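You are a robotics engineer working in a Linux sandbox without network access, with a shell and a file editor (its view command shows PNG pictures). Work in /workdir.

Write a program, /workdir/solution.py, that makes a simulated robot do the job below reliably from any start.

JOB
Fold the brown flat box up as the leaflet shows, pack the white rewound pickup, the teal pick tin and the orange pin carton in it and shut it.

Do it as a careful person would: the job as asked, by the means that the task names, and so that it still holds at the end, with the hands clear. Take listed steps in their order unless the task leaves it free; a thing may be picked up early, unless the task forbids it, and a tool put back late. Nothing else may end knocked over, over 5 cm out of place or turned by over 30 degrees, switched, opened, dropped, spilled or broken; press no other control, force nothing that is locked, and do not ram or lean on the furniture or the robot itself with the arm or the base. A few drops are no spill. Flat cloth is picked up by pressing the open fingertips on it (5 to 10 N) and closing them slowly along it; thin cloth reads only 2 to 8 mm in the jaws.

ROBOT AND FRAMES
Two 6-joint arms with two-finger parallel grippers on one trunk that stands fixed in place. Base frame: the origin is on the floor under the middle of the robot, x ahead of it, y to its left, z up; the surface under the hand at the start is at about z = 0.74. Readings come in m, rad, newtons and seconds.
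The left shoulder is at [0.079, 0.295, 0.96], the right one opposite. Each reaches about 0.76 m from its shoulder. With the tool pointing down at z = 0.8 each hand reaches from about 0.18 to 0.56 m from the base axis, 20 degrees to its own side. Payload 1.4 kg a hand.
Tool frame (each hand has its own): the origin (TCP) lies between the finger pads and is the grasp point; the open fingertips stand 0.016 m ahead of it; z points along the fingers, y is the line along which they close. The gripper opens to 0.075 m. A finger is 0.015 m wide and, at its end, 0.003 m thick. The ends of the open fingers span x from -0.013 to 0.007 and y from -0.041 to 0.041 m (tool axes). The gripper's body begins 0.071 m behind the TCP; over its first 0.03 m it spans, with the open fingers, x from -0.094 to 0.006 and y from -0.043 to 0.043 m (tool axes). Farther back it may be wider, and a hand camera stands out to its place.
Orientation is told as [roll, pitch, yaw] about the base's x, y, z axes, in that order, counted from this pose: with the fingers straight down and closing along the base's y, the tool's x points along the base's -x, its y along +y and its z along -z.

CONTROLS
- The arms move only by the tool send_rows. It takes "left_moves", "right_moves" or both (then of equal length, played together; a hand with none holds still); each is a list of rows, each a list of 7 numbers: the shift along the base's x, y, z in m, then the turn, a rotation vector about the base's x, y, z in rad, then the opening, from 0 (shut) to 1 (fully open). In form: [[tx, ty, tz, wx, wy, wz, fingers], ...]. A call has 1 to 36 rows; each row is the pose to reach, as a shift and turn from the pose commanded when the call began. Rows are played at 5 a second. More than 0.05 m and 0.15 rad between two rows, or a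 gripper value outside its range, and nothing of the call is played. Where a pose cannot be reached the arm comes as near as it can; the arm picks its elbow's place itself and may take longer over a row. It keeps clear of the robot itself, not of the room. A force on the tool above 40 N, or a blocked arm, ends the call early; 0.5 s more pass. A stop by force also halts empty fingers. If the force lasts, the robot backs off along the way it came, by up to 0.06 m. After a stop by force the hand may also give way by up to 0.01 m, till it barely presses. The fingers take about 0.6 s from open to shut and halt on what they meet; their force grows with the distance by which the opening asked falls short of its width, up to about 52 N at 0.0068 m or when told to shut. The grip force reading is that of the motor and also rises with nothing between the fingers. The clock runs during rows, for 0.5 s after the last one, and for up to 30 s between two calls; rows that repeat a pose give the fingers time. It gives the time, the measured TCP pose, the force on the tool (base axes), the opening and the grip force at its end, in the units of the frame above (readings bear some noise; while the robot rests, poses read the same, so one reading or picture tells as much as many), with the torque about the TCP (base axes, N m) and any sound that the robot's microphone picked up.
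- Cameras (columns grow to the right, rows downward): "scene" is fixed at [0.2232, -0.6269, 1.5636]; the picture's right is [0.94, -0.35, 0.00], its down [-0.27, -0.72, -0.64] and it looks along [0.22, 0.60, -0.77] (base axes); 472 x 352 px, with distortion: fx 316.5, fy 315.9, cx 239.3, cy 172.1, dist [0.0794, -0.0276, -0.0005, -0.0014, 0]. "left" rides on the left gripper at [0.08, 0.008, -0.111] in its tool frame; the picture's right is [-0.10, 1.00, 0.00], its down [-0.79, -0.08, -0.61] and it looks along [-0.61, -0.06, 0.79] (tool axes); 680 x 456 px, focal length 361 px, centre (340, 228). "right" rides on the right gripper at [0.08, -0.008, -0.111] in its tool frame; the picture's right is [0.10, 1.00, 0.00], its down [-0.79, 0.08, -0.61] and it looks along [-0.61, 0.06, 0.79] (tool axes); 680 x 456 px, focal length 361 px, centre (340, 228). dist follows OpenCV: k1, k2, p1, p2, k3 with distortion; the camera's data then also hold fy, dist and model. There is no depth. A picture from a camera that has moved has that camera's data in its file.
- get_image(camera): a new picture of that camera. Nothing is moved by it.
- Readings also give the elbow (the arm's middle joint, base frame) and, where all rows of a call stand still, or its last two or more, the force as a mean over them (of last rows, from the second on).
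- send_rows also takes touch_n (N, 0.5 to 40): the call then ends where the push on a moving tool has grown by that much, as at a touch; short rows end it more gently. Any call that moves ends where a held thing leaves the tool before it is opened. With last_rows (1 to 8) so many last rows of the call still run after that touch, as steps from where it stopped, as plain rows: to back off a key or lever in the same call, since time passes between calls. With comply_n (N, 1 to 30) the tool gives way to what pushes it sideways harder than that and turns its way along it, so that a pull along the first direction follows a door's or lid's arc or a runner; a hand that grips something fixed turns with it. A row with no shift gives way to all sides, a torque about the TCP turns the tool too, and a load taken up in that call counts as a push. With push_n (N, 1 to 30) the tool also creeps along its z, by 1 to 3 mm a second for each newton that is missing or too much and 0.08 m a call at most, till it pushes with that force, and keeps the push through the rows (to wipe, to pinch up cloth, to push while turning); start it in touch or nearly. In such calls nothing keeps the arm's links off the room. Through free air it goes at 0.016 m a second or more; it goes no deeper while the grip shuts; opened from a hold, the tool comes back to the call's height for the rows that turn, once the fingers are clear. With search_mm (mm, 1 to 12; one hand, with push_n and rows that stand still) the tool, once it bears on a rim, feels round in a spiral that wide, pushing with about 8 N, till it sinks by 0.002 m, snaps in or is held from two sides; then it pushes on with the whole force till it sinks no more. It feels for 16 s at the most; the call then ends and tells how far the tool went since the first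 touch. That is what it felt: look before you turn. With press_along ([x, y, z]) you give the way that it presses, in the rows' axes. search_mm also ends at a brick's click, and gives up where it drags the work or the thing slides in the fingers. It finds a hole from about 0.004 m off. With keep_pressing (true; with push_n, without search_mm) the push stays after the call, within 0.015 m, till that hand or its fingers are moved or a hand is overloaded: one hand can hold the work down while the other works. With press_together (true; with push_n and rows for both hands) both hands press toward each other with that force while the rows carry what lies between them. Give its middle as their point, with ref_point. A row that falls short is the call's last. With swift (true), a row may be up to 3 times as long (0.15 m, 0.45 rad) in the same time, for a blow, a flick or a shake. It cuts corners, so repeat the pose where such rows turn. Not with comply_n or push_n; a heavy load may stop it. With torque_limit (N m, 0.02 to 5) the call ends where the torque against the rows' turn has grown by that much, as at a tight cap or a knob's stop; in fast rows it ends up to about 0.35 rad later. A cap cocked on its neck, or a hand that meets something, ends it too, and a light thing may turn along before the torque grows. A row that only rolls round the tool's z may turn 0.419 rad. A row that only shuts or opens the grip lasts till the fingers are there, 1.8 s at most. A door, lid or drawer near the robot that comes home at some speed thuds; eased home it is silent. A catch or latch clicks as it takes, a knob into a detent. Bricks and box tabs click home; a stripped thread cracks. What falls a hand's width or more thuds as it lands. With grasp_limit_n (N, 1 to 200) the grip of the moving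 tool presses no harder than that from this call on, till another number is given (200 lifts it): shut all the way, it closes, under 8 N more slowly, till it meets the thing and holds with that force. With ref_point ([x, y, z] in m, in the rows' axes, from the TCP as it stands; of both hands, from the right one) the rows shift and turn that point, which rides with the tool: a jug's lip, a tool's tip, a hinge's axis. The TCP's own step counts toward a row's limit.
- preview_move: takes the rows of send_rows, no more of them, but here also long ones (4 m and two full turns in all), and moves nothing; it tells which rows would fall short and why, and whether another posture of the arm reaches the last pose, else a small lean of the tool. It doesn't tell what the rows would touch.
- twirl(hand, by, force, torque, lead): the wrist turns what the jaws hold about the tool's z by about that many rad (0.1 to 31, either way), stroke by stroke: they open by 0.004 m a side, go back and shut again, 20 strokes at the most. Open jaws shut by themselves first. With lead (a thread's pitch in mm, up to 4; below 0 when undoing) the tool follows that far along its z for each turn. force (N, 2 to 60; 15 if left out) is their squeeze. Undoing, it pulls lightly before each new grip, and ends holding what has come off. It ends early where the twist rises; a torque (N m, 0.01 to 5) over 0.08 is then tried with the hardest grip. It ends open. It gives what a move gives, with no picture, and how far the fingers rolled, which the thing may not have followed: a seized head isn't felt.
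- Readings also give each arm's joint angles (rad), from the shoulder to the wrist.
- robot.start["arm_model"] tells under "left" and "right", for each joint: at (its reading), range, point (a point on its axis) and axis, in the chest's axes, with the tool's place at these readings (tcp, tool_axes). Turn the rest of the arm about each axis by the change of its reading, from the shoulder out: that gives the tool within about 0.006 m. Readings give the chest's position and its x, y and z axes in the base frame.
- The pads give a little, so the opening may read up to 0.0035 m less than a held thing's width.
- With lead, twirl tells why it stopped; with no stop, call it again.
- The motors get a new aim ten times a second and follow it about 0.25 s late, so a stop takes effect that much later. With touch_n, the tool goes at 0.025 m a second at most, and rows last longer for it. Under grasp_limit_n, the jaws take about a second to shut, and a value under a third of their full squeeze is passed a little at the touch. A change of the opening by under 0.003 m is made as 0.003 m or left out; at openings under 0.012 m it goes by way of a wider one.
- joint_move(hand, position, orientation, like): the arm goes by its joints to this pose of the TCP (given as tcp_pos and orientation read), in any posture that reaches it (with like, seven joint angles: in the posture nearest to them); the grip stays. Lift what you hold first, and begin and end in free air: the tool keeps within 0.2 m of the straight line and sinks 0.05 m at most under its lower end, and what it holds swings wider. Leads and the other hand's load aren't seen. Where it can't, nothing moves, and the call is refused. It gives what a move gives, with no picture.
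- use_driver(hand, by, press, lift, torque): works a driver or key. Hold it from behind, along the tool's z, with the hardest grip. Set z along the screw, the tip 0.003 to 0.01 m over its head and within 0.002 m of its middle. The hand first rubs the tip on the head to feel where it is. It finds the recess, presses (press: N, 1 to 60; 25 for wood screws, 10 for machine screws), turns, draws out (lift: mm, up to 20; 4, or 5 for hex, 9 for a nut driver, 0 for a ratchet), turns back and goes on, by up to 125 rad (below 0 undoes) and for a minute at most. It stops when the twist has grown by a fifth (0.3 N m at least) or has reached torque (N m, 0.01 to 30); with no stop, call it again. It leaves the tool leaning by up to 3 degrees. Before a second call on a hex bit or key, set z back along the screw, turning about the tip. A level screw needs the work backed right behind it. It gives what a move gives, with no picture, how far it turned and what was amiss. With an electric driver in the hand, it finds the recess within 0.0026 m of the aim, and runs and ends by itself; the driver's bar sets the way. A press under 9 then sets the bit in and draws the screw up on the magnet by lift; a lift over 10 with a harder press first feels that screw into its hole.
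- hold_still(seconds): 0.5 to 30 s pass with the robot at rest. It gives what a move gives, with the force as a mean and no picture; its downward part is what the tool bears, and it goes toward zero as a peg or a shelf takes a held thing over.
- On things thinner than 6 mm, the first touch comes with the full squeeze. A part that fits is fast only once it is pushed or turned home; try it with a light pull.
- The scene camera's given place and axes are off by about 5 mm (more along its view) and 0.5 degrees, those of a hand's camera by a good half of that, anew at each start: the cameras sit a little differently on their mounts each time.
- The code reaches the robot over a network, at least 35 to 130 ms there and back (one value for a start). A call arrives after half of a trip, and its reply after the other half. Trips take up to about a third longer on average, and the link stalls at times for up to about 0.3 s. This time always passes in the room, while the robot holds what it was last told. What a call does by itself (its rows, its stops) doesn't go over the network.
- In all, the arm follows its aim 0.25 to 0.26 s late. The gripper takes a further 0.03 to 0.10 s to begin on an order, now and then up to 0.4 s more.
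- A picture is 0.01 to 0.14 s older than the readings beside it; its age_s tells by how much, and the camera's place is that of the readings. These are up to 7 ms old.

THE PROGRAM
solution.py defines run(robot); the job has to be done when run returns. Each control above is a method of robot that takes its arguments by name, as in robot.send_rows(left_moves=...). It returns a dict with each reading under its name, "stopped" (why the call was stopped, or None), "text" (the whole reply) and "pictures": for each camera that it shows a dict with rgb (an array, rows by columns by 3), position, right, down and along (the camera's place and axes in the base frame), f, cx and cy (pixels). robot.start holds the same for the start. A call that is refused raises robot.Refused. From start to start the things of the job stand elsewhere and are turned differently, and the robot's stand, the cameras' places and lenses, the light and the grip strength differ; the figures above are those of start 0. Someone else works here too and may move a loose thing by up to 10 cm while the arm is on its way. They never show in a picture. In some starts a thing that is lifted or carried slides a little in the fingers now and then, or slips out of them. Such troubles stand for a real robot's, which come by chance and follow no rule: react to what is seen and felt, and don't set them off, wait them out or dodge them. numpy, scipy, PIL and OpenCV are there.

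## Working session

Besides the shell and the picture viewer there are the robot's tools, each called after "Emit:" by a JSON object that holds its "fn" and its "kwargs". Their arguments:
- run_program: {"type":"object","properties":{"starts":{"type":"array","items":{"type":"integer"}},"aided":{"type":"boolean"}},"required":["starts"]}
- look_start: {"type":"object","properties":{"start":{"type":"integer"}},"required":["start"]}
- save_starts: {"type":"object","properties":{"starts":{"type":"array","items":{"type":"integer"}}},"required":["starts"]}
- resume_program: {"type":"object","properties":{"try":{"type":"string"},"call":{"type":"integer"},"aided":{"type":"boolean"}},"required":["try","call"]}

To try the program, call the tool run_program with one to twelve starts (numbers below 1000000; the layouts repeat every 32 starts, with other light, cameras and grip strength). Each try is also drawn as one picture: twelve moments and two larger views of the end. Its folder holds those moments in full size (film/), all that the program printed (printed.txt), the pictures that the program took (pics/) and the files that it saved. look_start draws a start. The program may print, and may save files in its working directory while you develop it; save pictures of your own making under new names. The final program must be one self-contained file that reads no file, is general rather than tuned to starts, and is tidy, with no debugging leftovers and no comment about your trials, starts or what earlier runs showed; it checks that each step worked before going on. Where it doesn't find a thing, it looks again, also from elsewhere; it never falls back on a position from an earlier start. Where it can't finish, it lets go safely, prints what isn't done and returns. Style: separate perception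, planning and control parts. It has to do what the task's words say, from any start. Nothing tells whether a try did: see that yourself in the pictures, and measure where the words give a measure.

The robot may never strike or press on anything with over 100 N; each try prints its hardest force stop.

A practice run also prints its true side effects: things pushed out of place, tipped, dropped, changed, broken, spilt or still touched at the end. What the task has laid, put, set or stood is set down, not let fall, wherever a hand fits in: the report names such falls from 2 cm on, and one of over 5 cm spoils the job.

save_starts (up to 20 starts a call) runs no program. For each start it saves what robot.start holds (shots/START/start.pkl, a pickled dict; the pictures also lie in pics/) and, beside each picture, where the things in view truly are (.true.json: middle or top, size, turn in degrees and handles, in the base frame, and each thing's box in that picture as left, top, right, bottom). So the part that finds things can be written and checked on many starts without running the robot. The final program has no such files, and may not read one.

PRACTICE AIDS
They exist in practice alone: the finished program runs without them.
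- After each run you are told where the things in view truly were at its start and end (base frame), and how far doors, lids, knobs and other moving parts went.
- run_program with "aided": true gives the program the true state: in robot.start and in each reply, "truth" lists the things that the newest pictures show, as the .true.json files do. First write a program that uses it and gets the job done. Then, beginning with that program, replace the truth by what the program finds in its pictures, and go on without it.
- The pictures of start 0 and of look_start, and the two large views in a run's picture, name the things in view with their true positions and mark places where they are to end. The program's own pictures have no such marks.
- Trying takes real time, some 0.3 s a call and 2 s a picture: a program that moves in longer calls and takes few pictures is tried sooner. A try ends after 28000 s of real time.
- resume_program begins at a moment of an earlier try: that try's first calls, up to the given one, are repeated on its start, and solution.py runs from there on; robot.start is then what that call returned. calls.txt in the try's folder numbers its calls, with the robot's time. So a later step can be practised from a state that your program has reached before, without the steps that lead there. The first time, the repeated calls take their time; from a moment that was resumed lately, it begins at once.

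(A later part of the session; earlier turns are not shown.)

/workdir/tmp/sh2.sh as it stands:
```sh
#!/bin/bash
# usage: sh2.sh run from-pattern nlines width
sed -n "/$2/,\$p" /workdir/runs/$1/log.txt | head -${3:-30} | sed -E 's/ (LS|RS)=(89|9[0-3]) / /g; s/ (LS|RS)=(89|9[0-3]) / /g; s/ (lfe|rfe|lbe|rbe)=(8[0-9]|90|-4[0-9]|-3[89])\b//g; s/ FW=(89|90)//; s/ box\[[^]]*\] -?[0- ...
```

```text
truly, parts that move: brown flat box left front ear turns from 90 (shut) to 0 (open) degrees: -0 at the start, -74.2 to 151.5 on the way, 89.5 at the end; brown flat box left side turns from 90 (shut) to 0 (open) degrees: 0 at the start, 0 to 159.4 on the way, 89.3 at the end; brown flat box left back ear turns from 90 (shut) to 0 (open) degrees: 0 at the start, -74.2 to 147.3 on the way, 84.4 at the end; brown flat box front wall turns from 90 (shut) to 0 (open) degrees: -0 at the start, -0 to 90.7 on the way, 89.3 at the end; brown flat box wall top turns from 90 (shut) to 0 (open) degrees: -0 at the start, -0 to 98.6 on the way, 90.7 at the end; brown flat box inner wall turns from 90 (shut) to 0 (open) degrees: -0 at the start, -0 to 106.6 on the way, 88.4 at the end; brown flat box back wall turns from 90 (shut) to 0 (open) degrees: -0 at the start, -7.1 to 90.6 on the way, 36.1 at the end; brown flat box left lid wing turns from 90 (shut) to 0 (open) degrees: 0 at the start, 0 to 160 on the way, 76.5 at the end
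GIVEUP the step 'shut' fails

start 44: the program ran to its end; ended at 1054 s after 351 calls; force stops 0; side effects: none; picture: runs/103_start44/film.png
truly, at the start (base frame, m): brown flat box middle [0.321, 0.04, 0.741], turned -85.0 degrees; white rewound pickup middle [0.415, 0.278, 0.749], turned 55.0 degrees; brown flat box inside top [0.322, 0.041, 0.743], turned -85.0 degrees; teal pick tin middle [0.493, -0.201, 0.748], turned 87.0 degrees; orange pin carton middle [0.26, -0.183, 0.748], turned -116.0 degrees; small valve middle [0.358, -0.279, 0.778], turned -90.0 degrees; brown flat box left side middle [0.31, 0.158, 0.741], turned to 0.0 degrees (shut 90.0, open 0.0); small valve middle [0.42, -0.279, 0.778], turned -90.0 degrees; brown flat box left front ear middle [0.23, 0.15, 0.741], turned to -0.0 degrees (shut 90.0, open 0.0); brown flat box left back ear middle [0.387, 0.165, 0.741], turned to 0.0 degrees (shut 90.0, open 0.0); rectifier valve middle [0.358, -0.331, 0.794], turned -55.0 degrees; brown flat box right side middle [0.332, -0.077, 0.741], turned to 0.0 degrees (shut 90.0, open 0.0); brown flat box right back ear middle [0.409, -0.07, 0.741], turned to 0.0 degrees (shut 90.0, open 0.0); brown flat box front wall middle [0.243, 0.033, 0.741], turned to -0.0 degrees (shut 90.0, open 0.0); brown flat box back wall middle [0.399, 0.048, 0.741], turned to -0.0 degrees (shut 90.0, open 0.0); power valve middle [0.42, -0.331, 0.788], turned -70.0 degrees
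truly, at the end (base frame, m): brown flat box inside top [0.344, -0.002, 0.743], turned -80.0 degrees; rectifier valve middle [0.358, -0.331, 0.794], turned -55.0 degrees; small valve middle [0.358, -0.279, 0.778], turned -90.0 degrees; power valve middle [0.42, -0.331, 0.788], turned -70.0 degrees; small valve middle [0.42, -0.279, 0.778], turned -90.0 degrees; black amplifier knob middle [0.3, -0.42, 0.749], turned -130.0 degrees; valve block middle [0.42, -0.305, 0.749], turned -90.0 degrees; white power plug middle [0.377, 0.426, 0.745], turned 90.0 degrees; power valve middle [0.482, -0.331, 0.788], turned -120.0 degrees; black amplifier knob middle [0.3, -0.48, 0.749], turned -105.0 degrees; small valve middle [0.482, -0.279, 0.778], turned -90.0 degrees; brown flat box left side middle [0.325, 0.093, 0.763], turned to 89.9 degrees (shut 90.0, open 0.0); brown flat box left lid wing middle [0.331, 0.088, 0.766], turned to 94.0 degrees (shut 90.0, open 0.0); brown flat box right side middle [0.359, -0.097, 0.763], turned to 90.2 degrees (shut 90.0, open 0.0); brown flat box right lid wing middle [0.364, -0.091, 0.766], turned to 91.6 degrees (shut 90.0, open 0.0); valve amplifier middle [0.45, -0.54, 0.796], turned -90.0 degrees
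truly, parts that move: brown flat box left side turns from 90 (shut) to 0 (open) degrees: 0 at the start, 0 to 159.6 on the way, 89.9 at the end; brown flat box left front ear turns from 90 (shut) to 0 (open) degrees: -0 at the start, -75 to 151.1 on the way, 89.5 at the end; brown flat box left back ear turns from 90 (shut) to 0 (open) degrees: 0 at the start, -75 to 145.7 on the way, 89.3 at the end; brown flat box right side turns from 90 (shut) to 0 (open) degrees: 0 at the start, 0 to 159.5 on the way, 90.2 at the end; brown flat box right back ear turns from 90 (shut) to 0 (open) degrees: 0 at the start, -74.6 to 145.3 on the way, 90 at the end; brown flat box front wall turns from 90 (shut) to 0 (open) degrees: -0 at the start, -0 to 90.6 on the way, 89.3 at the end; brown flat box back wall turns from 90 (shut) to 0 (open) degrees: -0 at the start, -1.7 to 90.6 on the way, 87.3 at the end; brown flat box wall top turns from 90 (shut) to 0 (open) degrees: -0 at the start, -0 to 98.8 on the way, 84.8 at the end
DONE

start 48: the program ran to its end; ended at 1176 s after 396 calls; force stops 0; side effects: none; picture: runs/103_start48/film.png
truly, at the start (base frame, m): brown flat box middle [0.428, -0.038, 0.741], turned -102.0 degrees; white rewound pickup middle [0.575, 0.123, 0.749], turned -35.0 degrees; brown flat box inside top [0.43, -0.039, 0.743], turned -102.0 degrees; teal pick tin middle [0.328, -0.282, 0.748], turned -161.0 degrees; orange pin carton middle [0.493, -0.268, 0.748], turned -171.0 degrees; brown flat box left front ear middle [0.373, 0.093, 0.741], turned to -0.0 degrees (shut 90.0, open 0.0); brown flat box inner wall middle [0.303, -0.013, 0.741], turned to -0.0 degrees (shut 90.0, open 0.0); brown flat box wall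 top middle [0.327, -0.018, 0.741], turned to -0.0 degrees (shut 90.0, open 0.0); brown flat box front wall middle [0.351, -0.023, 0.741], turned to -0.0 degrees (shut 90.0, open 0.0); brown flat box left side middle [0.452, 0.077, 0.741], turned to 0.0 degrees (shut 90.0, open 0.0); brown flat box right front ear middle [0.326, -0.138, 0.741], turned to -0.0 degrees (shut 90.0, open 0.0); brown flat box right side middle [0.404, -0.154, 0.741], turned to 0.0 degrees (shut 90.0, open 0.0); brown flat box left back ear middle [0.528, 0.062, 0.741], turned to 0.0 degrees (shut 90.0, open 0.0); white power plug middle [0.427, 0.276, 0.745], turned 90.0 degrees; white power lead middle [0.316, 0.3, 0.742]; brown flat box back wall middle [0.505, -0.054, 0.741], turned to -0.0 degrees (shut 90.0, open 0.0)
truly, at the end (base frame, m): brown flat box inside top [0.362, -0.012, 0.743], turned -79.0 degrees; yellow patch lead middle [0.306, 0.41, 0.743]; small valve middle [0.408, -0.429, 0.778], turned -90.0 degrees; yellow patch plug middle [0.417, 0.386, 0.747], turned 90.0 degrees; white power plug middle [0.427, 0.324, 0.745], turned 90.0 degrees; white power plug middle [0.427, 0.276, 0.745], turned 90.0 degrees; rectifier valve middle [0.408, -0.481, 0.794], turned -55.0 degrees; yellow patch plug middle [0.417, 0.434, 0.747], turned 90.0 degrees; small valve middle [0.47, -0.429, 0.778], turned -90.0 degrees; power valve middle [0.47, -0.481, 0.788], turned -70.0 degrees; brown flat box right side middle [0.379, -0.106, 0.763], turned to 91.5 degrees (shut 90.0, open 0.0); valve block middle [0.47, -0.455, 0.749], turned -90.0 degrees; brown flat box left side middle [0.343, 0.082, 0.763], turned to 91.7 degrees (shut 90.0, open 0.0); brown flat box left lid wing middle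 [0.349, 0.079, 0.766], turned to 91.7 degrees (shut 90.0, open 0.0); white power plug middle [0.427, 0.497, 0.745], turned 90.0 degrees; small valve middle [0.532, -0.429, 0.778], turned -90.0 degrees
truly, parts that move: brown flat box left front ear turns from 90 (shut) to 0 (open) degrees: -0 at the start, -76 to 151.4 on the way, 89.6 at the end; brown flat box inner wall turns from 90 (shut) to 0 (open) degrees: -0 at the start, -0 to 110.4 on the way, 91.6 at the end; brown flat box wall top turns from 90 (shut) to 0 (open) degrees: -0 at the start, -0 to 98.5 on the way, 87.5 at the end; brown flat box front wall turns from 90 (shut) to 0 (open) degrees: -0 at the start, -0 to 90.6 on the way, 89.3 at the end; brown flat box left side turns from 90 (shut) to 0 (open) degrees: 0 at the start, 0 to 160 on the way, 91.7 at the end; brown flat box right front ear turns from 90 (shut) to 0 (open) degrees: -0 at the start, -76 to 150.7 on the way, 89.6 at the end; brown flat box right side turns from 90 (shut) to 0 (open) degrees: 0 at the start, 0 to 160 on the way, 91.5 at the end; brown flat box left back ear turns from 90 (shut) to 0 (open) degrees: 0 at the start, -76 to 147.5 on the way, 89.4 at the end
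DONE

start 49: the program ran to its end; ended at 1240 s after 433 calls; force stops 0; side effects: none; picture: runs/103_start49/film.png
truly, at the start (base frame, m): brown flat box middle [0.389, -0.007, 0.741], turned -70.0 degrees; white rewound pickup middle [0.29, 0.227, 0.749], turned -151.0 degrees; brown flat box inside top [0.391, -0.007, 0.743], turned -70.0 degrees; teal pick tin middle [0.484, -0.243, 0.748], turned -171.0 degrees; orange pin carton middle [0.412, -0.194, 0.748], turned 113.0 degrees; brown flat box right front ear middle [0.353, -0.146, 0.741], turned to -0.0 degrees (shut 90.0, open 0.0); brown flat box left side middle [0.349, 0.104, 0.741], turned to 0.0 degrees (shut 90.0, open 0.0); brown flat box left front ear middle [0.274, 0.076, 0.741], turned to -0.0 degrees (shut 90.0, open 0.0); brown flat box right side middle [0.429, -0.119, 0.741], turned to 0.0 degrees (shut 90.0, open 0.0); small valve middle [0.358, -0.329, 0.778], turned -90.0 degrees; brown flat box left back ear middle [0.422, 0.13, 0.741], turned to 0.0 degrees (shut 90.0, open 0.0); small valve middle [0.42, -0.329, 0.778], turned -90.0 degrees; brown flat box front wall middle [0.315, -0.034, 0.741], turned to -0.0 degrees (shut 90.0, open 0.0); brown flat box wall top middle [0.292, -0.042, 0.741], turned to -0.0 degrees (shut 90.0, open 0.0); brown flat box inner wall middle [0.269, -0.051, 0.741], turned to -0.0 degrees (shut 90.0, open 0.0); brown flat box right back ear middle [0.502, -0.092, 0.741], turned to 0.0 degrees (shut 90.0, open 0.0)
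truly, at the end (base frame, m): brown flat box inside top [0.366, 0.014, 0.743], turned -77.0 degrees; small valve middle [0.358, -0.329, 0.778], turned -90.0 degrees; rectifier valve middle [0.358, -0.381, 0.794], turned -55.0 degrees; small valve middle [0.42, -0.329, 0.778], turned -90.0 degrees; power valve middle [0.42, -0.381, 0.788], turned -70.0 degrees; white power lead middle [0.266, 0.4, 0.742]; valve block middle [0.42, -0.355, 0.749], turned -90.0 degrees; white power plug middle [0.377, 0.376, 0.745], turned 90.0 degrees; small valve middle [0.482, -0.329, 0.778], turned -90.0 degrees; white power plug middle [0.377, 0.424, 0.745], turned 90.0 degrees; power valve middle [0.482, -0.381, 0.788], turned -120.0 degrees; black amplifier knob middle [0.3, -0.47, 0.749], turned -130.0 degrees; yellow patch plug middle [0.367, 0.486, 0.747], turned 90.0 degrees; yellow patch lead middle [0.256, 0.51, 0.743]; brown flat box right side middle [0.386, -0.08, 0.763], turned to 89.7 degrees (shut 90.0, open 0.0); brown flat box right lid wing middle [0.39, -0.073, 0.767], turned to 94.0 degrees (shut 90.0, open 0.0)
truly, parts that move: brown flat box right front ear turns from 90 (shut) to 0 (open) degrees: -0 at the start, -71.9 to 150.9 on the way, 89.5 at the end; brown flat box left side turns from 90 (shut) to 0 (open) degrees: 0 at the start, 0 to 159.8 on the way, 90.5 at the end; brown flat box left front ear turns from 90 (shut) to 0 (open) degrees: -0 at the start, -75.5 to 151.1 on the way, 89.6 at the end; brown flat box right side turns from 90 (shut) to 0 (open) degrees: 0 at the start, 0 to 158.7 on the way, 89.7 at the end; brown flat box left back ear turns from 90 (shut) to 0 (open) degrees: 0 at the start, -75.4 to 148.1 on the way, 89.4 at the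 end; brown flat box front wall turns from 90 (shut) to 0 (open) degrees: -0 at the start, -0 to 90.6 on the way, 89.3 at the end; brown flat box wall top turns from 90 (shut) to 0 (open) degrees: -0 at the start, -0.1 to 98.4 on the way, 89.9 at the end; brown flat box inner wall turns from 90 (shut) to 0 (open) degrees: -0 at the start, -0 to 108 on the way, 89.2 at the end
DONE

start 34: the program ran to its end; ended at 1041 s after 343 calls; force stops 0; side effects: none; picture: runs/103_start34/film.png
truly, at the start (base frame, m): brown flat box middle [0.487, 0.061, 0.741], turned -58.0 degrees; white rewound pickup middle [0.493, 0.268, 0.749], turned 23.0 degrees; brown flat box inside top [0.488, 0.062, 0.743], turned -58.0 degrees; teal pick tin middle [0.634, -0.083, 0.748], turned -106.0 degrees; orange pin carton middle [0.503, -0.204, 0.748], turned 25.0 degrees; brown flat box inner wall middle [0.379, -0.007, 0.741], turned to -0.0 degrees (shut 90.0, open 0.0); brown flat box wall top middle [0.399, 0.006, 0.741], turned to -0.0 degrees (shut 90.0, open 0.0); brown flat box front wall middle [0.42, 0.019, 0.741], turned to -0.0 degrees (shut 90.0, open 0.0); brown flat box right front ear middle [0.482, -0.081, 0.741], turned to -0.0 degrees (shut 90.0, open 0.0); white power lead middle [0.366, 0.45, 0.742]; small valve middle [0.458, -0.279, 0.778], turned -90.0 degrees; yellow patch lead middle [0.356, 0.56, 0.743]; brown flat box left front ear middle [0.356, 0.118, 0.741], turned to -0.0 degrees (shut 90.0, open 0.0); rectifier valve middle [0.458, -0.331, 0.794], turned -55.0 degrees; brown flat box right side middle [0.55, -0.038, 0.741], turned to 0.0 degrees (shut 90.0, open 0.0); small valve middle [0.52, -0.279, 0.778], turned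 -90.0 degrees
truly, at the end (base frame, m): brown flat box inside top [0.379, -0.016, 0.743], turned -84.0 degrees; rectifier valve middle [0.458, -0.331, 0.794], turned -55.0 degrees; small valve middle [0.458, -0.279, 0.778], turned -90.0 degrees; black amplifier knob middle [0.4, -0.42, 0.749], turned -130.0 degrees; white power lead middle [0.366, 0.45, 0.742]; power valve middle [0.52, -0.331, 0.788], turned -70.0 degrees; black amplifier knob middle [0.4, -0.48, 0.749], turned -105.0 degrees; small valve middle [0.52, -0.279, 0.778], turned -90.0 degrees; brown flat box right side middle [0.387, -0.112, 0.763], turned to 91.1 degrees (shut 90.0, open 0.0); brown flat box right lid wing middle [0.392, -0.107, 0.766], turned to 88.8 degrees (shut 90.0, open 0.0); white power plug middle [0.477, 0.426, 0.745], turned 90.0 degrees; valve block middle [0.52, -0.305, 0.749], turned -90.0 degrees; brown flat box left side middle [0.367, 0.079, 0.763], turned to 91.7 degrees (shut 90.0, open 0.0); brown flat box left lid wing middle [0.373, 0.075, 0.766], turned to 92.8 degrees (shut 90.0, open 0.0); white power plug middle [0.477, 0.474, 0.745], turned 90.0 degrees; yellow patch lead middle [0.356, 0.56, 0.743]
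truly, parts that move: brown flat box inner wall turns from 90 (shut) to 0 (open) degrees: -0 at the start, -2.1 to 109.8 on the way, 93.2 at the end; brown flat box wall top turns from 90 (shut) to 0 (open) degrees: -0 at the start, -2.2 to 98.5 on the way, 85.8 at the end; brown flat box front wall turns from 90 (shut) to 0 (open) degrees: -0 at the start, -0 to 90.7 on the way, 89.3 at the end; brown flat box right front ear turns from 90 (shut) to 0 (open) degrees: -0 at the start, -75.6 to 151.1 on the way, 89.6 at the end; brown flat box left front ear turns from 90 (shut) to 0 (open) degrees: -0 at the start, -73.4 to 151.2 on the way, 89.6 at the end; brown flat box right side turns from 90 (shut) to 0 (open) degrees: 0 at the start, 0 to 159.8 on the way, 91.1 at the end; brown flat box left side turns from 90 (shut) to 0 (open) degrees: 0 at the start, 0 to 159.1 on the way, 91.7 at the end; brown flat box left back ear turns from 90 (shut) to 0 (open) degrees: 0 at the start, -73.3 to 147.8 on the way, 89.4 at the end
DONE
```

```bash
cd /workdir; for k in 40 52 56 46 36 51 33 47 44 48 49 34; do echo "== $k"; grep -vE '^\[|^  \[|^  eases|^fits|^mounts|^misfits|^box|^items|^  in box' runs/103_start$k/log.txt | sed -E 's/ +/ /g' | cut -c1-70 | tr '\n' ';' | sed -E 's/(side|ears) (left|right) 0;//g; s/\.[0-9]+//g; s/\. / /g' | cut -c1-1300; echo; done
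```

```text
== 40
carry left [300 150] -87;carry left [300 66] -94;carry left [300 154] -87;carry left [306 107] -124;catch left 0;catch: the finger lost the inner wall's edge;catch left 1;catch: the finger lost the inner wall's edge;catch left 2;catch: the finger lost the inner wall's edge;carry left [327 79] -44;catch right 3;carry left [334 56] -33;roll right 0;roll: stopped in row 13 (left hand): the force on the tool passed its ;

== 52
carry right [347 115] -96;catch left 0;catch: the finger lost the inner wall's edge;catch left 1;roll left 0;lip left 0;lip: not yet as it should be: left wing;lip left 1;back left 0;wing left 0;carry left [333 -10] -76;wing right 0;flap right 0;pickup left [-2 -4];tin: it isn't where it was;GIVEUP the tin isn't to be found;

== 56
side: not yet as it should be: left side;side left 1;carry left [354 105] -90;carry left [333 105] -113;catch left 0;catch: the finger lost the inner wall's edge;catch left 1;roll left 0;lip right 0;lip: not yet as it should be: right wing;lip right 1;lip: not yet as it should be: right wing;lip right 2;lip: not yet as it should be: right wing;carry left [333 106] -96;lip left 3;back left 0;wing left 0;carry left [346 21] -74;wing right 0;flap left 0;pickup left [-1 1];tin right [-2 -0];carton left [-0 -2 ];carton: right hand out of reach, approached as far as the arm can: row;carton left [-0 -4];carton: right hand out of reach, approached as far as the arm can: row;carton left [ 0 -3];carton: right hand out of reach, approached as far as the arm can: row;carton left [-0 -4];carton: right hand out of reach, approached as far as the arm can: row;carton left [ 0 -4];carton: right hand out of reach, approached as far as the arm can: row;carton left [-0 -4];carton: right hand out of reach, approached as far as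 the arm can: row;carton left [ 0 -4];carton: right hand out of reach, approached as far as the arm can: row;GIVEUP the carton can't be packed;

== 46
carry left [374 -66] -85;catch right 0;roll left 0;lip left 0;lip: not yet as it should be: left wing;lip left 1;back left 0;carry left [353 -9] -103;wing left 0;carry left [353 -18] -80;wing right 0;flap left 0;pickup left [0 1];pickup: the jaws didn't shut on it as they should;pickup: it isn't where it was;pickup: it isn't where it was;pickup: it isn't where it was;pickup: it isn't where it was;pickup left [-0 0];pickup: the jaws didn't shut on it as they should;pickup: it isn't where it was;GIVEUP the pickup can't be packed;

== 36
carry left [367 72] -97;side: the fingertips lost the edge;side right 1;catch left 0;catch: the finger lost the inner wall's edge;catch left 1;roll left 0;lip left 0;lip: not yet as it should be: left wing;lip left 1;back left 0;wing left 0;carry left [360 7] -76;wing right 0;flap left 0;pickup left [-1 0];tin right [-1 -3 ];carton right [-3 5];shut right 0;shut: the right hand is out of reach at [ 0 -0 0];shut left 1; resumed 2; resumed 0; resumed 7;shut: the flap doesn't go into the box;

== 51
carry left [393 65] -96;side: not yet as it should be: right side;side right 1;catch left 0;roll left 0;lip left 0;back left 0;carry left [393 69] -96;wing left 0;carry left [373 -9] -80;wing right 0;flap left 0;pickup left [-0 1];pickup: the jaws didn't shut on it as they should;pickup left [ 0 -0];tin right [-4 7];carton right [-5 -4];carton: the jaws didn't shut on it as they should;carton right [-6 -1];shut left 0; resumed 8; resumed 0; resumed 0; resumed 0;shut: the flap doesn't go into the box;carry left [347 4] -64;shut left 1; resumed 0; resumed 3; resumed 7;shut: the flap doesn't go into the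 box;carry left [366 5] -40;carry left [366 -6] -40;shut left 2; resumed 3; resumed 4;shut: the flap doesn't go into the box;carry left [374 -0] -70;back right 1;back: right hand out of reach, approached as far as the arm can: row 1;shut right 3; resumed 0;shut: the right hand is out of reach at [ 0 -0 0];shut right 4; resumed 0; resumed 7; resumed 7;shut: the flap doesn't go into the box;carry left [333 -37] -103;shut right 5; resumed 7; resumed 7;shut: the flap doesn't go into the box; resumed 3;carry left [347 -39] -113;shut left 6;shut: the right hand is out of reach at [ 0 -0 0];GIVEUP the step 'shut' fails;

== 33
carry right [380 76] -93;catch left 0;roll left 0;lip left 0;back left 0;wing left 0;carry left [353 11] -76;wing right 0;flap left 0;pickup left [-3 -1];tin right [-0 -1];carton right [-4 -3 ];carton: the jaws didn't shut on it as they should;carton right [-5 -1];shut left 0;DONE;

== 47
carry left [393 65] -96;ears: not yet as it should be: right back ear;ears right 1;ears: not yet as it should be: right back ear;ears right 2;catch left 0;catch: the finger lost the inner wall's edge;catch left 1;roll left 0;lip left 0;lip: not yet as it should be: left wing;lip left 1;back left 0;wing left 0;carry left [360 5] -76;wing right 0;flap left 0;pickup left [ 0 -1];tin right [-9 -9];carton right [-5 0];shut left 0;DONE;

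== 44
side: not yet as it should be: left side, left front ear;side left 1;carry left [380 53] -94;catch left 0;roll left 0;lip left 0;lip: not yet as it should be: left wing;lip left 1;back left 0;wing left 0;carry left [367 -4] -80;wing right 0;flap left 0;pickup left [-5 6];tin right [-2 0];carton right [2 2];carton: the jaws didn't shut on it as they should;carton right [-1 2 ];shut left 0; resumed 0;DONE;

== 48
carry left [374 8] -100;catch left 0;catch: the finger lost the inner wall's edge;catch left 1;catch: not yet as it should be: front;catch left 2;roll left 0;lip right 0;lip: not yet as it should be: right wing;lip right 1;lip: not yet as it should be: right wing;lip right 2;lip: not yet as it should be: right wing;carry left [360 11.] -103;lip left 3;lip: not yet as it should be: left wing;lip left 4;back left 0;wing left 0;carry left [367 -4] -80;wing right 0;flap left 0;pickup left [-4 2];tin right [ 0 -1];carton right [-1 1];shut left 0;DONE;

== 49
side: not yet as it should be: left side;side left 1;side: the fingertips lost the edge;side left 2;carry left [394 -22.] -83;catch right 0;catch: the finger lost the inner wall's edge;catch right 1;roll left 0; resumed 3;lip left 0;lip: not yet as it should be: left wing;lip left 1;lip: not yet as it should be: left wing;lip left 2;lip: not yet as it should be: left wing;lip right 3;back right 0;carry left [373 6] -100;wing left 0;carry left [374 -7] -80;wing right 0;flap left 0;flap: not yet as it should be: flap;pickup left [1 0];tin right [-1 -3];carton right [ 0 -5 ];shut left 0; resumed 0; resumed 0;DONE;

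== 34
carry left [393 67] -96;side: not yet as it should be: right side;side right 1;catch left 0;roll left 0;lip left 0;lip: not yet as it should be: left wing;lip left 1;back left 0;wing left 0;carry left [387 -19] -83;wing right 0;flap left 0;pickup left [-1 1];tin right [-9 0];carton right [-2 0];shut left 0;DONE;
```

```bash
cd /workdir; for k in 52 48 49; do echo "== $k"; tmp/sh2.sh 103_start$k "^lip .* 0" 44 135 | grep -vE 'eases' | sed -E 's/ (top|IW)=[0-9]+//g' | head -42; done
```

```text
== 52
lip left 0
[169] 494s touch: |l [-138.3,164.6,-1.2] P[-0.1,0.9,-4.5] w0
[170] 496s push: |l [-119.7,163.6,-1.4] P[15.7,-0.2,-5.4] w0
[171] 500s bite: |l [-120.9,164.3,-0.5] P[16.9,0.5,-4.0] w0
[172] 501s caught 19 21: lw=20 |l [-117.7,164.8,11.9] P[17.1,0.6,-1.2] w0
[173] 503s caught 27 25: lw=24 |l [-116.6,164.5,14.1] P[17.1,-1.0,0.1] w0
[174] 504s caught 34 29: lw=29 |l [-115.6,164.1,16.4] P[16.4,-1.2,-0.9] w0
[175] 505s caught 39 32: lw=32 |l [-114.5,163.9,17.4] P[16.3,-1.6,-1.0] w0
[176] 506s caught 44 36: lw=37 |l [-113.5,163.6,19.7] P[16.4,-1.0,-3.3] w0
[177] 511s peak: lw=44 |l [-113.3,165.6,16.9] P[9.6,2.3,-2.9] w0
  [183] fit lip l n218 s0.98 d[-0.0,0.5,-0.5] -0.1 lw?=21/23
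lip: not yet as it should be: left wing
  [186] fit lip l n217 s0.98 d[-0.1,-0.6,-1.3] -0.1 lw?=22/23
lip left 1
[188] 542s touch: lw=23 |l [-138.3,164.6,-1.5] P[-0.2,0.5,-3.9] w0
[189] 547s peak: lw=71 |l [-100.6,166.3,18.9] P[4.5,0.6,-0.1] w0
  [195] fit lip l n218 s0.98 d[-0.2,0.8,-0.7] 0.1 lw?=40/40
  [198] fit back l n239 s0.96 d[0.9,-0.8,-0.9] -0.1 
back left 0
[202] 579s astride: lw=40 |l [-108.1,165.0,15.2] P[1.5,1.1,-2.5] w32
[203] 581s lip held: lw=58 |l [-103.9,164.5,16.8] P[0.7,0.4,-0.6] w2
[204] 585s up: lid=6 lw=61 box[353,117,743] -94 t1 |l [-107.5,17.0,101.5] P[7.2,10.5,-11.6] w2
[207] 594s let go: BW=46 lw=40 |l [-133.9,58.9,142.6] P[-0.0,-0.2,-0.5] w31
  [211] fit back l n220 s0.96 d[-0.4,2.3,-1.7] -0.9 BW?=45/46 lid?=2/1
  [214] fit wing l n220 s0.95 d[-0.9,0.8,-1.8] 0.3 
wing left 0
[215] 623s held: BW=45 lid=1 lw=40 |r [85.6,-52.6,43.3] P[9.6,-0.6,-7.4] w0
[216] 626s astride: lid=1 lw=40 |l [-110.6,121.3,101.2] P[0.2,-0.1,0.3] w40 |r [85.9,-51.8,43.7] P[7.7,-0.6,-9.2] w0
[217] 630s pinched: lw=49 |l [-110.8,121.5,100.2] P[-0.1,-0.0,0.4] w2 |r [85.8,-51.8,43.7] P[8.0,-0.6,-8.9] w0
[219] 634s wing held: lw=50 |l [-111.9,32.9,117.1] P[-0.4,-2.8,-2.7] w2 |r [85.6,-49.4,43.6] P[8.7,1.2,-7.7] w0
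[220] 641s twisted: lid=8 flap=-14 lw=160 |l [-63.8,46.6,118.2] P[0.4,-2.8,-2.8] w2 |r [85.6,-49.1,43.6] P[9.0,1.0,-7.4] w
[224] 656s let go: flap=-1 lw=94 |l [-79.3,69.4,175.1] P[-0.0,0.3,-1.0] w24
  [227] fit wing l n227 s0.93 d[3.3,-1.2,-2.5] 0.0 BW?=41/45 lid?=4/0 lw?=96/94/88
carry left [333.  -10.2] -76.99999999999999
  [230] fit side l n176 s0.97 d[-0.4,0.6,-1.4] 0.2 
[232] 693s gripped: BW=45 lw=94 |l [-98.3,-8.8,22.4] P[0.1,-0.1,-1.8] w2
[233] 696s drawn: BW=45 lw=94 |l [38.0,-40.8,23.4] P[0.9,-0.0,-1.9] w2
  [238] fit wing r n224 s0.94 d[-2.9,-2.7,-2.4] -0.1/88
wing right 0
[239] 710s held: BW=44 lw=94 box[339,-10,745] -77 t2 |l [-88.3,-49.8,44.7] P[3.7,-1.0,-18.0] w0
[240] 712s behind: flap=-1 box[339,-10,744] -78 t2 |r [121.4,138.2,82.1] P[-1.3,0.6,-2.3] w60 |l [-88.4,-49.7,44.8] P[4.3,
[241] 714s upright: lid=5 lw=94 rw=1 box[332,-15,745] -82 t2 |r [120.4,19.4,116.6] P[0.3,-0.9,1.4] w60 |l [-87.7,-47.6,45.
== 48
lip right 0
[180] 538s touch: |r [137.0,165.4,-0.1] P[0.1,0.7,-4.8] w0
[181] 540s push: |r [124.2,162.3,0.5] P[-17.4,2.0,-9.1] w0
[182] 543s bite: |r [125.0,163.7,2.1] P[-18.4,2.0,-7.8] w0
[183] 545s caught 19 24: rw=24 |r [121.9,163.9,16.3] P[-17.4,1.2,-3.2] w0
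[184] 546s caught 26 29: rw=30 |r [120.5,163.4,19.3] P[-17.3,1.4,-4.6] w0
[185] 547s caught 31 35: rw=37 |r [118.6,163.5,22.3] P[-17.1,1.5,-6.3] w0
[186] 548s caught 36 36: rw=39 |r [117.9,163.2,23.0] P[-16.4,0.7,-5.5] w0
[187] 554s peak: rw=31 |r [121.5,165.2,11.7] P[-13.6,3.1,-5.0] w0
  [193] fit lip r n225 s0.92 d[0.2,1.2,-0.4] -0.1 rw?=18/17
lip: not yet as it should be: right wing
  [196] fit lip r n239 s0.94 d[0.1,1.0,0.1] -0.1 rw?=18/17
lip right 1
[198] 584s touch: rw=17 |r [137.4,165.5,-0.2] P[0.1,0.5,-4.6] w0
[199] 589s peak: rw=37 |r [118.0,166.0,13.8] P[-11.6,2.1,-4.1] w0
  [205] fit lip r n225 s0.97 d[0.1,-0.8,-0.6] 0.1 rw?=20/19
lip: not yet as it should be: right wing
  [208] fit lip r n223 s0.94 d[-0.4,-0.2,-0.3] 0.0 rw?=20/19
lip right 2
[210] 618s touch: rw=19 |r [138.1,165.3,-0.4] P[-0.2,1.0,-5.2] w0
[211] 624s peak: rw=44 |r [116.1,165.1,15.0] P[-12.1,2.8,-5.0] w0
  [217] fit lip r n221 s0.93 d[0.2,-0.5,-0.5] 0.1 rw?=24/24
lip: not yet as it should be: right wing
carry left [360.  11.] -103.0
  [220] fit side l n182 s0.95 d[2.8,0.1,0.5] -0.2 
[222] 657s gripped: |l [-96.1,7.6,21.3] P[-0.1,0.1,0.6] w2
[223] 660s drawn: |l [-95.9,-0.7,22.5] P[0.2,0.4,-1.7] w2
  [228] fit lip l n219 s0.92 d[-0.4,1.1,-0.9] 0.7 lw?=2/0
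lip left 3
[230] 677s touch: rw=24 |l [-136.9,163.7,-2.5] P[-0.5,0.6,-3.2] w0
[231] 679s push: rw=24 |l [-120.2,163.1,-2.4] P[16.1,1.2,-7.2] w0
[232] 682s bite: rw=24 |l [-121.2,163.8,-1.2] P[17.8,1.9,-6.2] w0
[233] 684s caught 19 21: lw=19 rw=24 |l [-118.9,164.3,11.4] P[17.7,0.7,-1.3] w0
[234] 685s caught 28 30: lw=30 rw=24 |l [-116.3,163.9,16.3] P[17.6,1.0,-4.0] w0
[235] 686s caught 33 33: lw=34 rw=24 |l [-114.9,163.8,18.1] P[17.3,1.2,-5.3] w0
[236] 687s caught 38 36: lw=37 rw=24 |l [-113.9,163.5,19.2] P[17.0,0.4,-5.3] w0
[237] 693s peak: lw=41 rw=24 |l [-115.1,165.4,14.1] P[9.5,1.9,-1.7] w0
  [243] fit lip l n219 s0.93 d[-0.8,0.8,-0.9] 0.1 lw?=22/21
lip: not yet as it should be: left wing
  [246] fit lip l n222 s0.96 d[-0.4,0.1,-1.0] 0.1 lw?=23/21
== 49
lip left 0
[220] 614s touch: |l [-137.9,165.0,-2.5] P[-0.1,0.1,-2.6] w0
[221] 616s push: |l [-121.9,160.9,-2.4] P[16.7,1.7,-8.4] w0
[222] 620s bite: |l [-122.7,161.6,-2.0] P[17.2,1.1,-4.8] w0
[223] 621s caught 19 23: lw=22 |l [-119.5,162.1,11.9] P[17.2,1.8,-4.1] w0
[224] 622s caught 26 28: lw=28 |l [-118.3,161.9,14.9] P[16.8,1.0,-3.5] w0
[225] 624s caught 31 32: lw=32 |l [-117.1,161.3,17.0] P[16.8,0.3,-3.6] w0
[226] 624s caught 36 32: lw=32 |l [-117.2,161.4,17.0] P[16.3,-0.5,-1.9] w0
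[227] 626s caught 41 36: lw=38 |l [-115.8,161.2,19.0] P[15.9,0.1,-4.3] w0
[228] 631s peak: lw=31 |l [-120.0,163.2,9.5] P[11.1,2.4,-3.3] w0
  [234] fit lip l n225 s0.93 d[0.1,1.9,-0.6] 0.1 lw?=17/16
lip: not yet as it should be: left wing
  [237] fit lip l n227 s0.94 d[-0.6,0.4,-0.3] 0.2 lw?=18/16
lip left 1
[239] 661s touch: lw=16 |l [-137.8,164.3,-2.9] P[-0.2,0.5,-2.9] w0
[240] 666s peak: lw=37 |l [-116.8,163.8,12.2] P[10.1,1.7,-3.0] w0
  [246] fit lip l n235 s0.96 d[0.9,-1.3,-0.9] -0.3 lw?=20/19
lip: not yet as it should be: left wing
  [249] fit lip l n226 s0.95 d[0.3,-0.4,-0.7] -0.0 lw?=20/19
lip left 2
[251] 696s touch: lw=19 |l [-137.3,164.3,-2.8] P[-0.2,-0.2,-1.9] w0
[252] 700s peak: lw=43 |l [-116.0,163.2,12.0] P[9.9,1.8,-2.7] w0
  [258] fit lip l n227 s0.94 d[-1.0,0.7,-0.7] 0.1 lw?=24/23
lip: not yet as it should be: left wing
  [261] fit lip r n227 s0.92 d[1.0,-2.4,-1.6] 0.2 rw?=1/0
lip right 3
[263] 735s touch: lw=23 |r [137.7,164.0,-1.8] P[-0.3,1.1,-4.3] w0
[264] 737s push: lw=23 |r [120.4,162.3,-2.6] P[-16.7,0.7,-6.2] w0
[265] 740s bite: lw=23 |r [121.0,162.9,-1.0] P[-17.2,0.3,-3.5] w0
[266] 742s caught 19 22: lw=23 rw=20 |r [117.9,163.3,11.9] P[-17.8,2.0,-3.0] w0
[267] 743s caught 27 32: lw=23 rw=32 |r [115.0,162.8,17.1] P[-17.4,1.7,-4.9] w0
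[268] 744s caught 32 33: lw=23 rw=34 |r [114.7,162.7,17.7] P[-16.9,0.8,-4.3] w0
[269] 745s caught 37 32: lw=23 rw=34 |r [114.8,162.5,17.5] P[-16.3,-0.3,-3.1] w0
[270] 746s caught 42 36: lw=23 rw=38 |r [113.4,162.4,19.2] P[-16.7,1.2,-6.8] w0
[271] 752s peak: lw=23 rw=48 |r [112.4,165.6,18.0] P[-10.2,2.6,-3.8] w0
  [277] fit lip r n227 s0.97 d[-0.1,1.3,-1.2] -0.0 rw?=37/37
  [280] fit back r n238 s1.00 d[0.4,0.1,-1.0] -0.1 
back right 0
[284] 784s astride: rw=37 |r [109.1,164.7,13.4] P[-0.1,-0.4,-0.6] w33
[285] 786s lip held: rw=58 |r [104.2,165.2,18.1] P[-0.8,0.3,-1.3] w2
```

```bash
cd /workdir; sed -n '/^flap left 0/,$p' runs/103_start46/log.txt | head -24 | sed -E 's/ (LS|RS|lfe|rfe|lbe|rbe|FW|top|IW)=[0-9]+//g; s/, /,/g' | cut -c1-190; echo; sed -n '/^carton left/,$p' runs/103_start56/log.txt | head -8 | sed -E 's/ (LS|RS|lfe|rfe|lbe|rbe|FW|top|IW)=[0-9]+//g; s/, /,/g' | cut -c1-330
```

```text
flap left 0
[263] 826s pinched: BW=41 lid=4 flap=40 lw=92 box[358,-19,741] -81 t0 |l tip[-41.4,162.3,113.2] P[-0.4,-0.3,-0.5] w5
[264] 830s peak: BW=28 lid=6 flap=126 lw=92 box[359,-19,741] -82 t0 |l tip[-41.7,168.3,84.9] P[-0.0,1.1,0.2] w2
[266] 836s flap: BW=39 lid=1 flap=72 lw=92 box[359,-19,742] -82 t0 |l tip[-81.1,136.8,150.8] P[-1.1,-1.3,1.2] w20
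  [270] fit flap l n252 s0.98 d[0.6,-0.7,-0.7] -0.7 BW?=36/39 lid?=3/1 flap?=75/72 lw=115/92 rw=100/90
pickup left [0.4 1.2]
[277] 877s picked: BW=38 flap=72 lw=88 box[385,-19,776] -72 t38 |l tip[-114.9,113.4,3.2] P[-0.1,-0.1,0.5] w22
pickup: the jaws didn't shut on it as they should
[277] 877s setback: BW=38 flap=72 lw=88 box[385,-19,776] -72 t38 |l tip[-114.9,113.4,3.2] P[-0.1,-0.1,0.5] w22 |r tip[287.2,-108.9,200.0] P[0.2,0.3,1.2] w0
pickup: it isn't where it was
[288] 898s setback: BW=38 flap=72 lw=89 box[385,-20,776] -72 t38 |l tip[-115.2,96.8,113.7] P[-0.5,-0.1,-0.2] w75 |r tip[287.3,-106.1,198.6] P[0.2,0.0,0.5] w0
pickup: it isn't where it was
[299] 912s setback: BW=38 flap=72 lw=89 box[385,-20,776] -72 t38 |l tip[-115.0,96.6,112.9] P[-0.4,-0.2,0.3] w75 |r tip[287.8,-104.8,198.6] P[0.0,-0.3,0.9] w0
pickup: it isn't where it was
[310] 926s setback: BW=38 flap=72 lw=89 box[385,-20,776] -72 t38 |l tip[-114.5,95.7,113.5] P[-0.1,-0.2,0.1] w75 |r tip[287.9,-105.6,201.1] P[0.2,-0.4,-4.4] w0
pickup: it isn't where it was
[321] 940s setback: BW=38 flap=72 lw=89 box[385,-20,776] -72 t38 |l tip[-115.7,96.8,111.8] P[-0.4,-0.3,1.4] w75 |r tip[286.9,-105.9,199.4] P[0.2,-0.2,-0.5] w0
pickup left [-0.3  0.9]
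[335] 965s picked: BW=38 flap=72 lw=88 box[386,-16,776] -71 t38 |l tip[-119.6,112.9,4.0] P[-0.0,-0.5,0.9] w22
pickup: the jaws didn't shut on it as they should
[335] 965s setback: BW=38 flap=72 lw=88 box[386,-16,776] -71 t38 |l tip[-119.6,112.9,4.0] P[-0.0,-0.5,0.9] w22 |r tip[288.5,-108.4,200.0] P[0.3,0.1,0.6] w0
pickup: it isn't where it was
[346] 986s setback: BW=38 flap=72 lw=88 box[386,-16,776] -71 t38 |l tip[-121.7,95.7,110.7] P[-0.7,-0.9,4.0] w75 |r tip[286.4,-106.8,200.2] P[0.3,-0.1,-1.4] w0
GIVEUP the pickup can't be packed

carton left [-0.2 -2. ]
carton: right hand out of reach,approached as far as the arm can: row 4 (row 4: the arm would meet the other arm; short by 0.017 m and 0.07 rad)
[355] 1075s setback: box[343,25,741] -74 t0 |l tip[100.4,-91.3,112.2] P[-0.0,0.1,-0.3] w75 |r tip[253.6,-131.7,159.3] P[0.0,0.0,0.0] w30
carton left [-0.2 -4.6]
carton: right hand out of reach,approached as far as the arm can: row 3 (row 3: the arm would meet the other arm; short by 0.026 m and 0.122 rad)
[368] 1099s setback: box[343,25,741] -74 t0 |l tip[90.5,-90.5,118.6] P[-0.1,-0.4,1.6] w75 |r tip[280.0,-139.1,174.8] P[0.0,0.0,0.0] w23
carton left [ 0.3 -3.9]
carton: right hand out of reach,approached as far as the arm can: row 2 (row 2: the arm would meet the other arm; short by 0.003 m and 0.017 rad)
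```

```bash
cd /workdir; ls runs/103_start46/pics | tail -60 | tr '\n' ' '; cat dev/mont.py; sed -n '/^flap right 0/,$p' runs/103_start52/log.txt | sed -E 's/ (LS|RS|lfe|rfe|lbe|rbe|FW|top|IW)=[0-9]+//g; s/, /,/g' | cut -c1-190 | tail -12;  ls runs/103_start52/pics | grep png | tail -18 | tr '\n' ' '
```

```text
179_right.json 179_right.png 183_left.json 183_left.png 199_left.json 199_left.png 202_left.json 202_left.png 218_left.json 218_left.png 221_left.json 221_left.png 231_left.json 231_left.png 234_left.json 234_left.png 248_left.json 248_left.png 252_left.json 252_left.png 260_left.json 260_left.png 274_left.json 274_left.png 278_left.json 278_left.png 286_right.json 286_right.png 300_right.json 300_right.png 304_left.json 304_left.png 317_left.json 317_left.png 321_left.json 321_left.png 332_left.json 332_left.png 336_left.json 336_left.png 343_left.json 343_left.png 347_left.json 347_left.png 354_left.json 354_left.png 358_left.json 358_left.png 365_left.json 365_left.png 370_left.json 370_left.png 377_left.json 377_left.png 381_left.json 381_left.png 391_left.json 391_left.png 395_left.json 395_left.png import cv2,glob,numpy as np,sys
# usage: mont.py out cols scale files...
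out,cols,sc=sys.argv[1],int(sys.argv[2]),float(sys.argv[3])
ims=[]
for f in sys.argv[4:]:
    im=cv2.imread(f)
    if 'left' in f.split('/')[-1] or 'right' in f.split('/')[-1]: im=im[::-1,::-1]
    im=cv2.resize(im,(int(680*sc),int(456*sc)),interpolation=cv2.INTER_AREA if sc<1 else cv2.INTER_CUBIC)
    cv2.putText(im,f.split('/')[-1][:-4],(3,14),0,0.5,(0,255,255),1); ims.append(im)
while len(ims)%cols: ims.append(ims[0]*0)
cv2.imwrite(out,np.vstack([np.hstack(ims[i:i+cols]) for i in range(0,len(ims),cols)]))
[262] 801s flap: BW=38 lid=1 flap=73 rw=88 box[334,-7,742] -80 t0 |r tip[81.2,138.1,152.1] P[-0.5,0.0,-0.3] w20
  [266] fit flap r n236 s0.95 d[-0.9,-0.8,-2.3] 0.4 BW?=36/38 lid?=3/1 flap?=76/73/88 rw=109/88
pickup left [-2.3 -4.6]
[273] 839s picked: lw=94 box[334,-7,741] -80 t0 |l tip[-349.7,155.0,3.7] P[0.0,0.0,0.2] w18
[274] 843s over: BW=38 lid=1 lw=94 box[334,-7,741] -80 t0 |l tip[-59.6,6.4,62.5] P[-0.5,-0.3,0.8] w18
[276] 845s put: BW=38 lid=1 lw=94 box[334,-7,741] -80 t0 |l tip[-60.8,5.6,8.1] P[1.0,0.1,-4.3] w18
  [279] fit side l n173 s0.92 d[3.0,1.3,0.4] -0.4/88
[279] 852s packed: BW=38 lid=1 flap=73 lw=94 box[334,-7,741] -80 t0 |l tip[-73.2,-1.9,149.2] P[0.1,-0.4,1.3] w0
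  in box pickup [-61.8   5.4]
tin: it isn't where it was
[283] 864s setback: BW=38 lid=1 flap=73 lw=94 rw=88 box[334,-7,741] -80 t0 |l tip[-329.0,23.5,200.2] P[0.1,0.0,-0.1] w0 |r tip[75.1,105.0,112.8] P[0.3,-0.3,0.6] w75
GIVEUP the tin isn't to be found
300_right.png 313_right.png 317_left.png 327_left.png 331_right.png 338_right.png 341_right.png 344_left.png 347_right.png 350_right.png 353_left.png 356_right.png 359_right.png 363_left.png 366_right.png 369_left.png 372_left.png 375_right.png 
```

```bash
cd /workdir; P=runs/103_start46/pics; Q=runs/103_start52/pics; python3 dev/mont.py tmp/m.png 3 0.6 $P/304_left.png $P/317_left.png $P/321_left.png $Q/327_left.png $Q/331_right.png $Q/338_right.png $Q/341_right.png $Q/347_right.png $Q/350_right.png $Q/356_right.png $Q/359_right.png $Q/375_right.png
```

```text
(no output)
```

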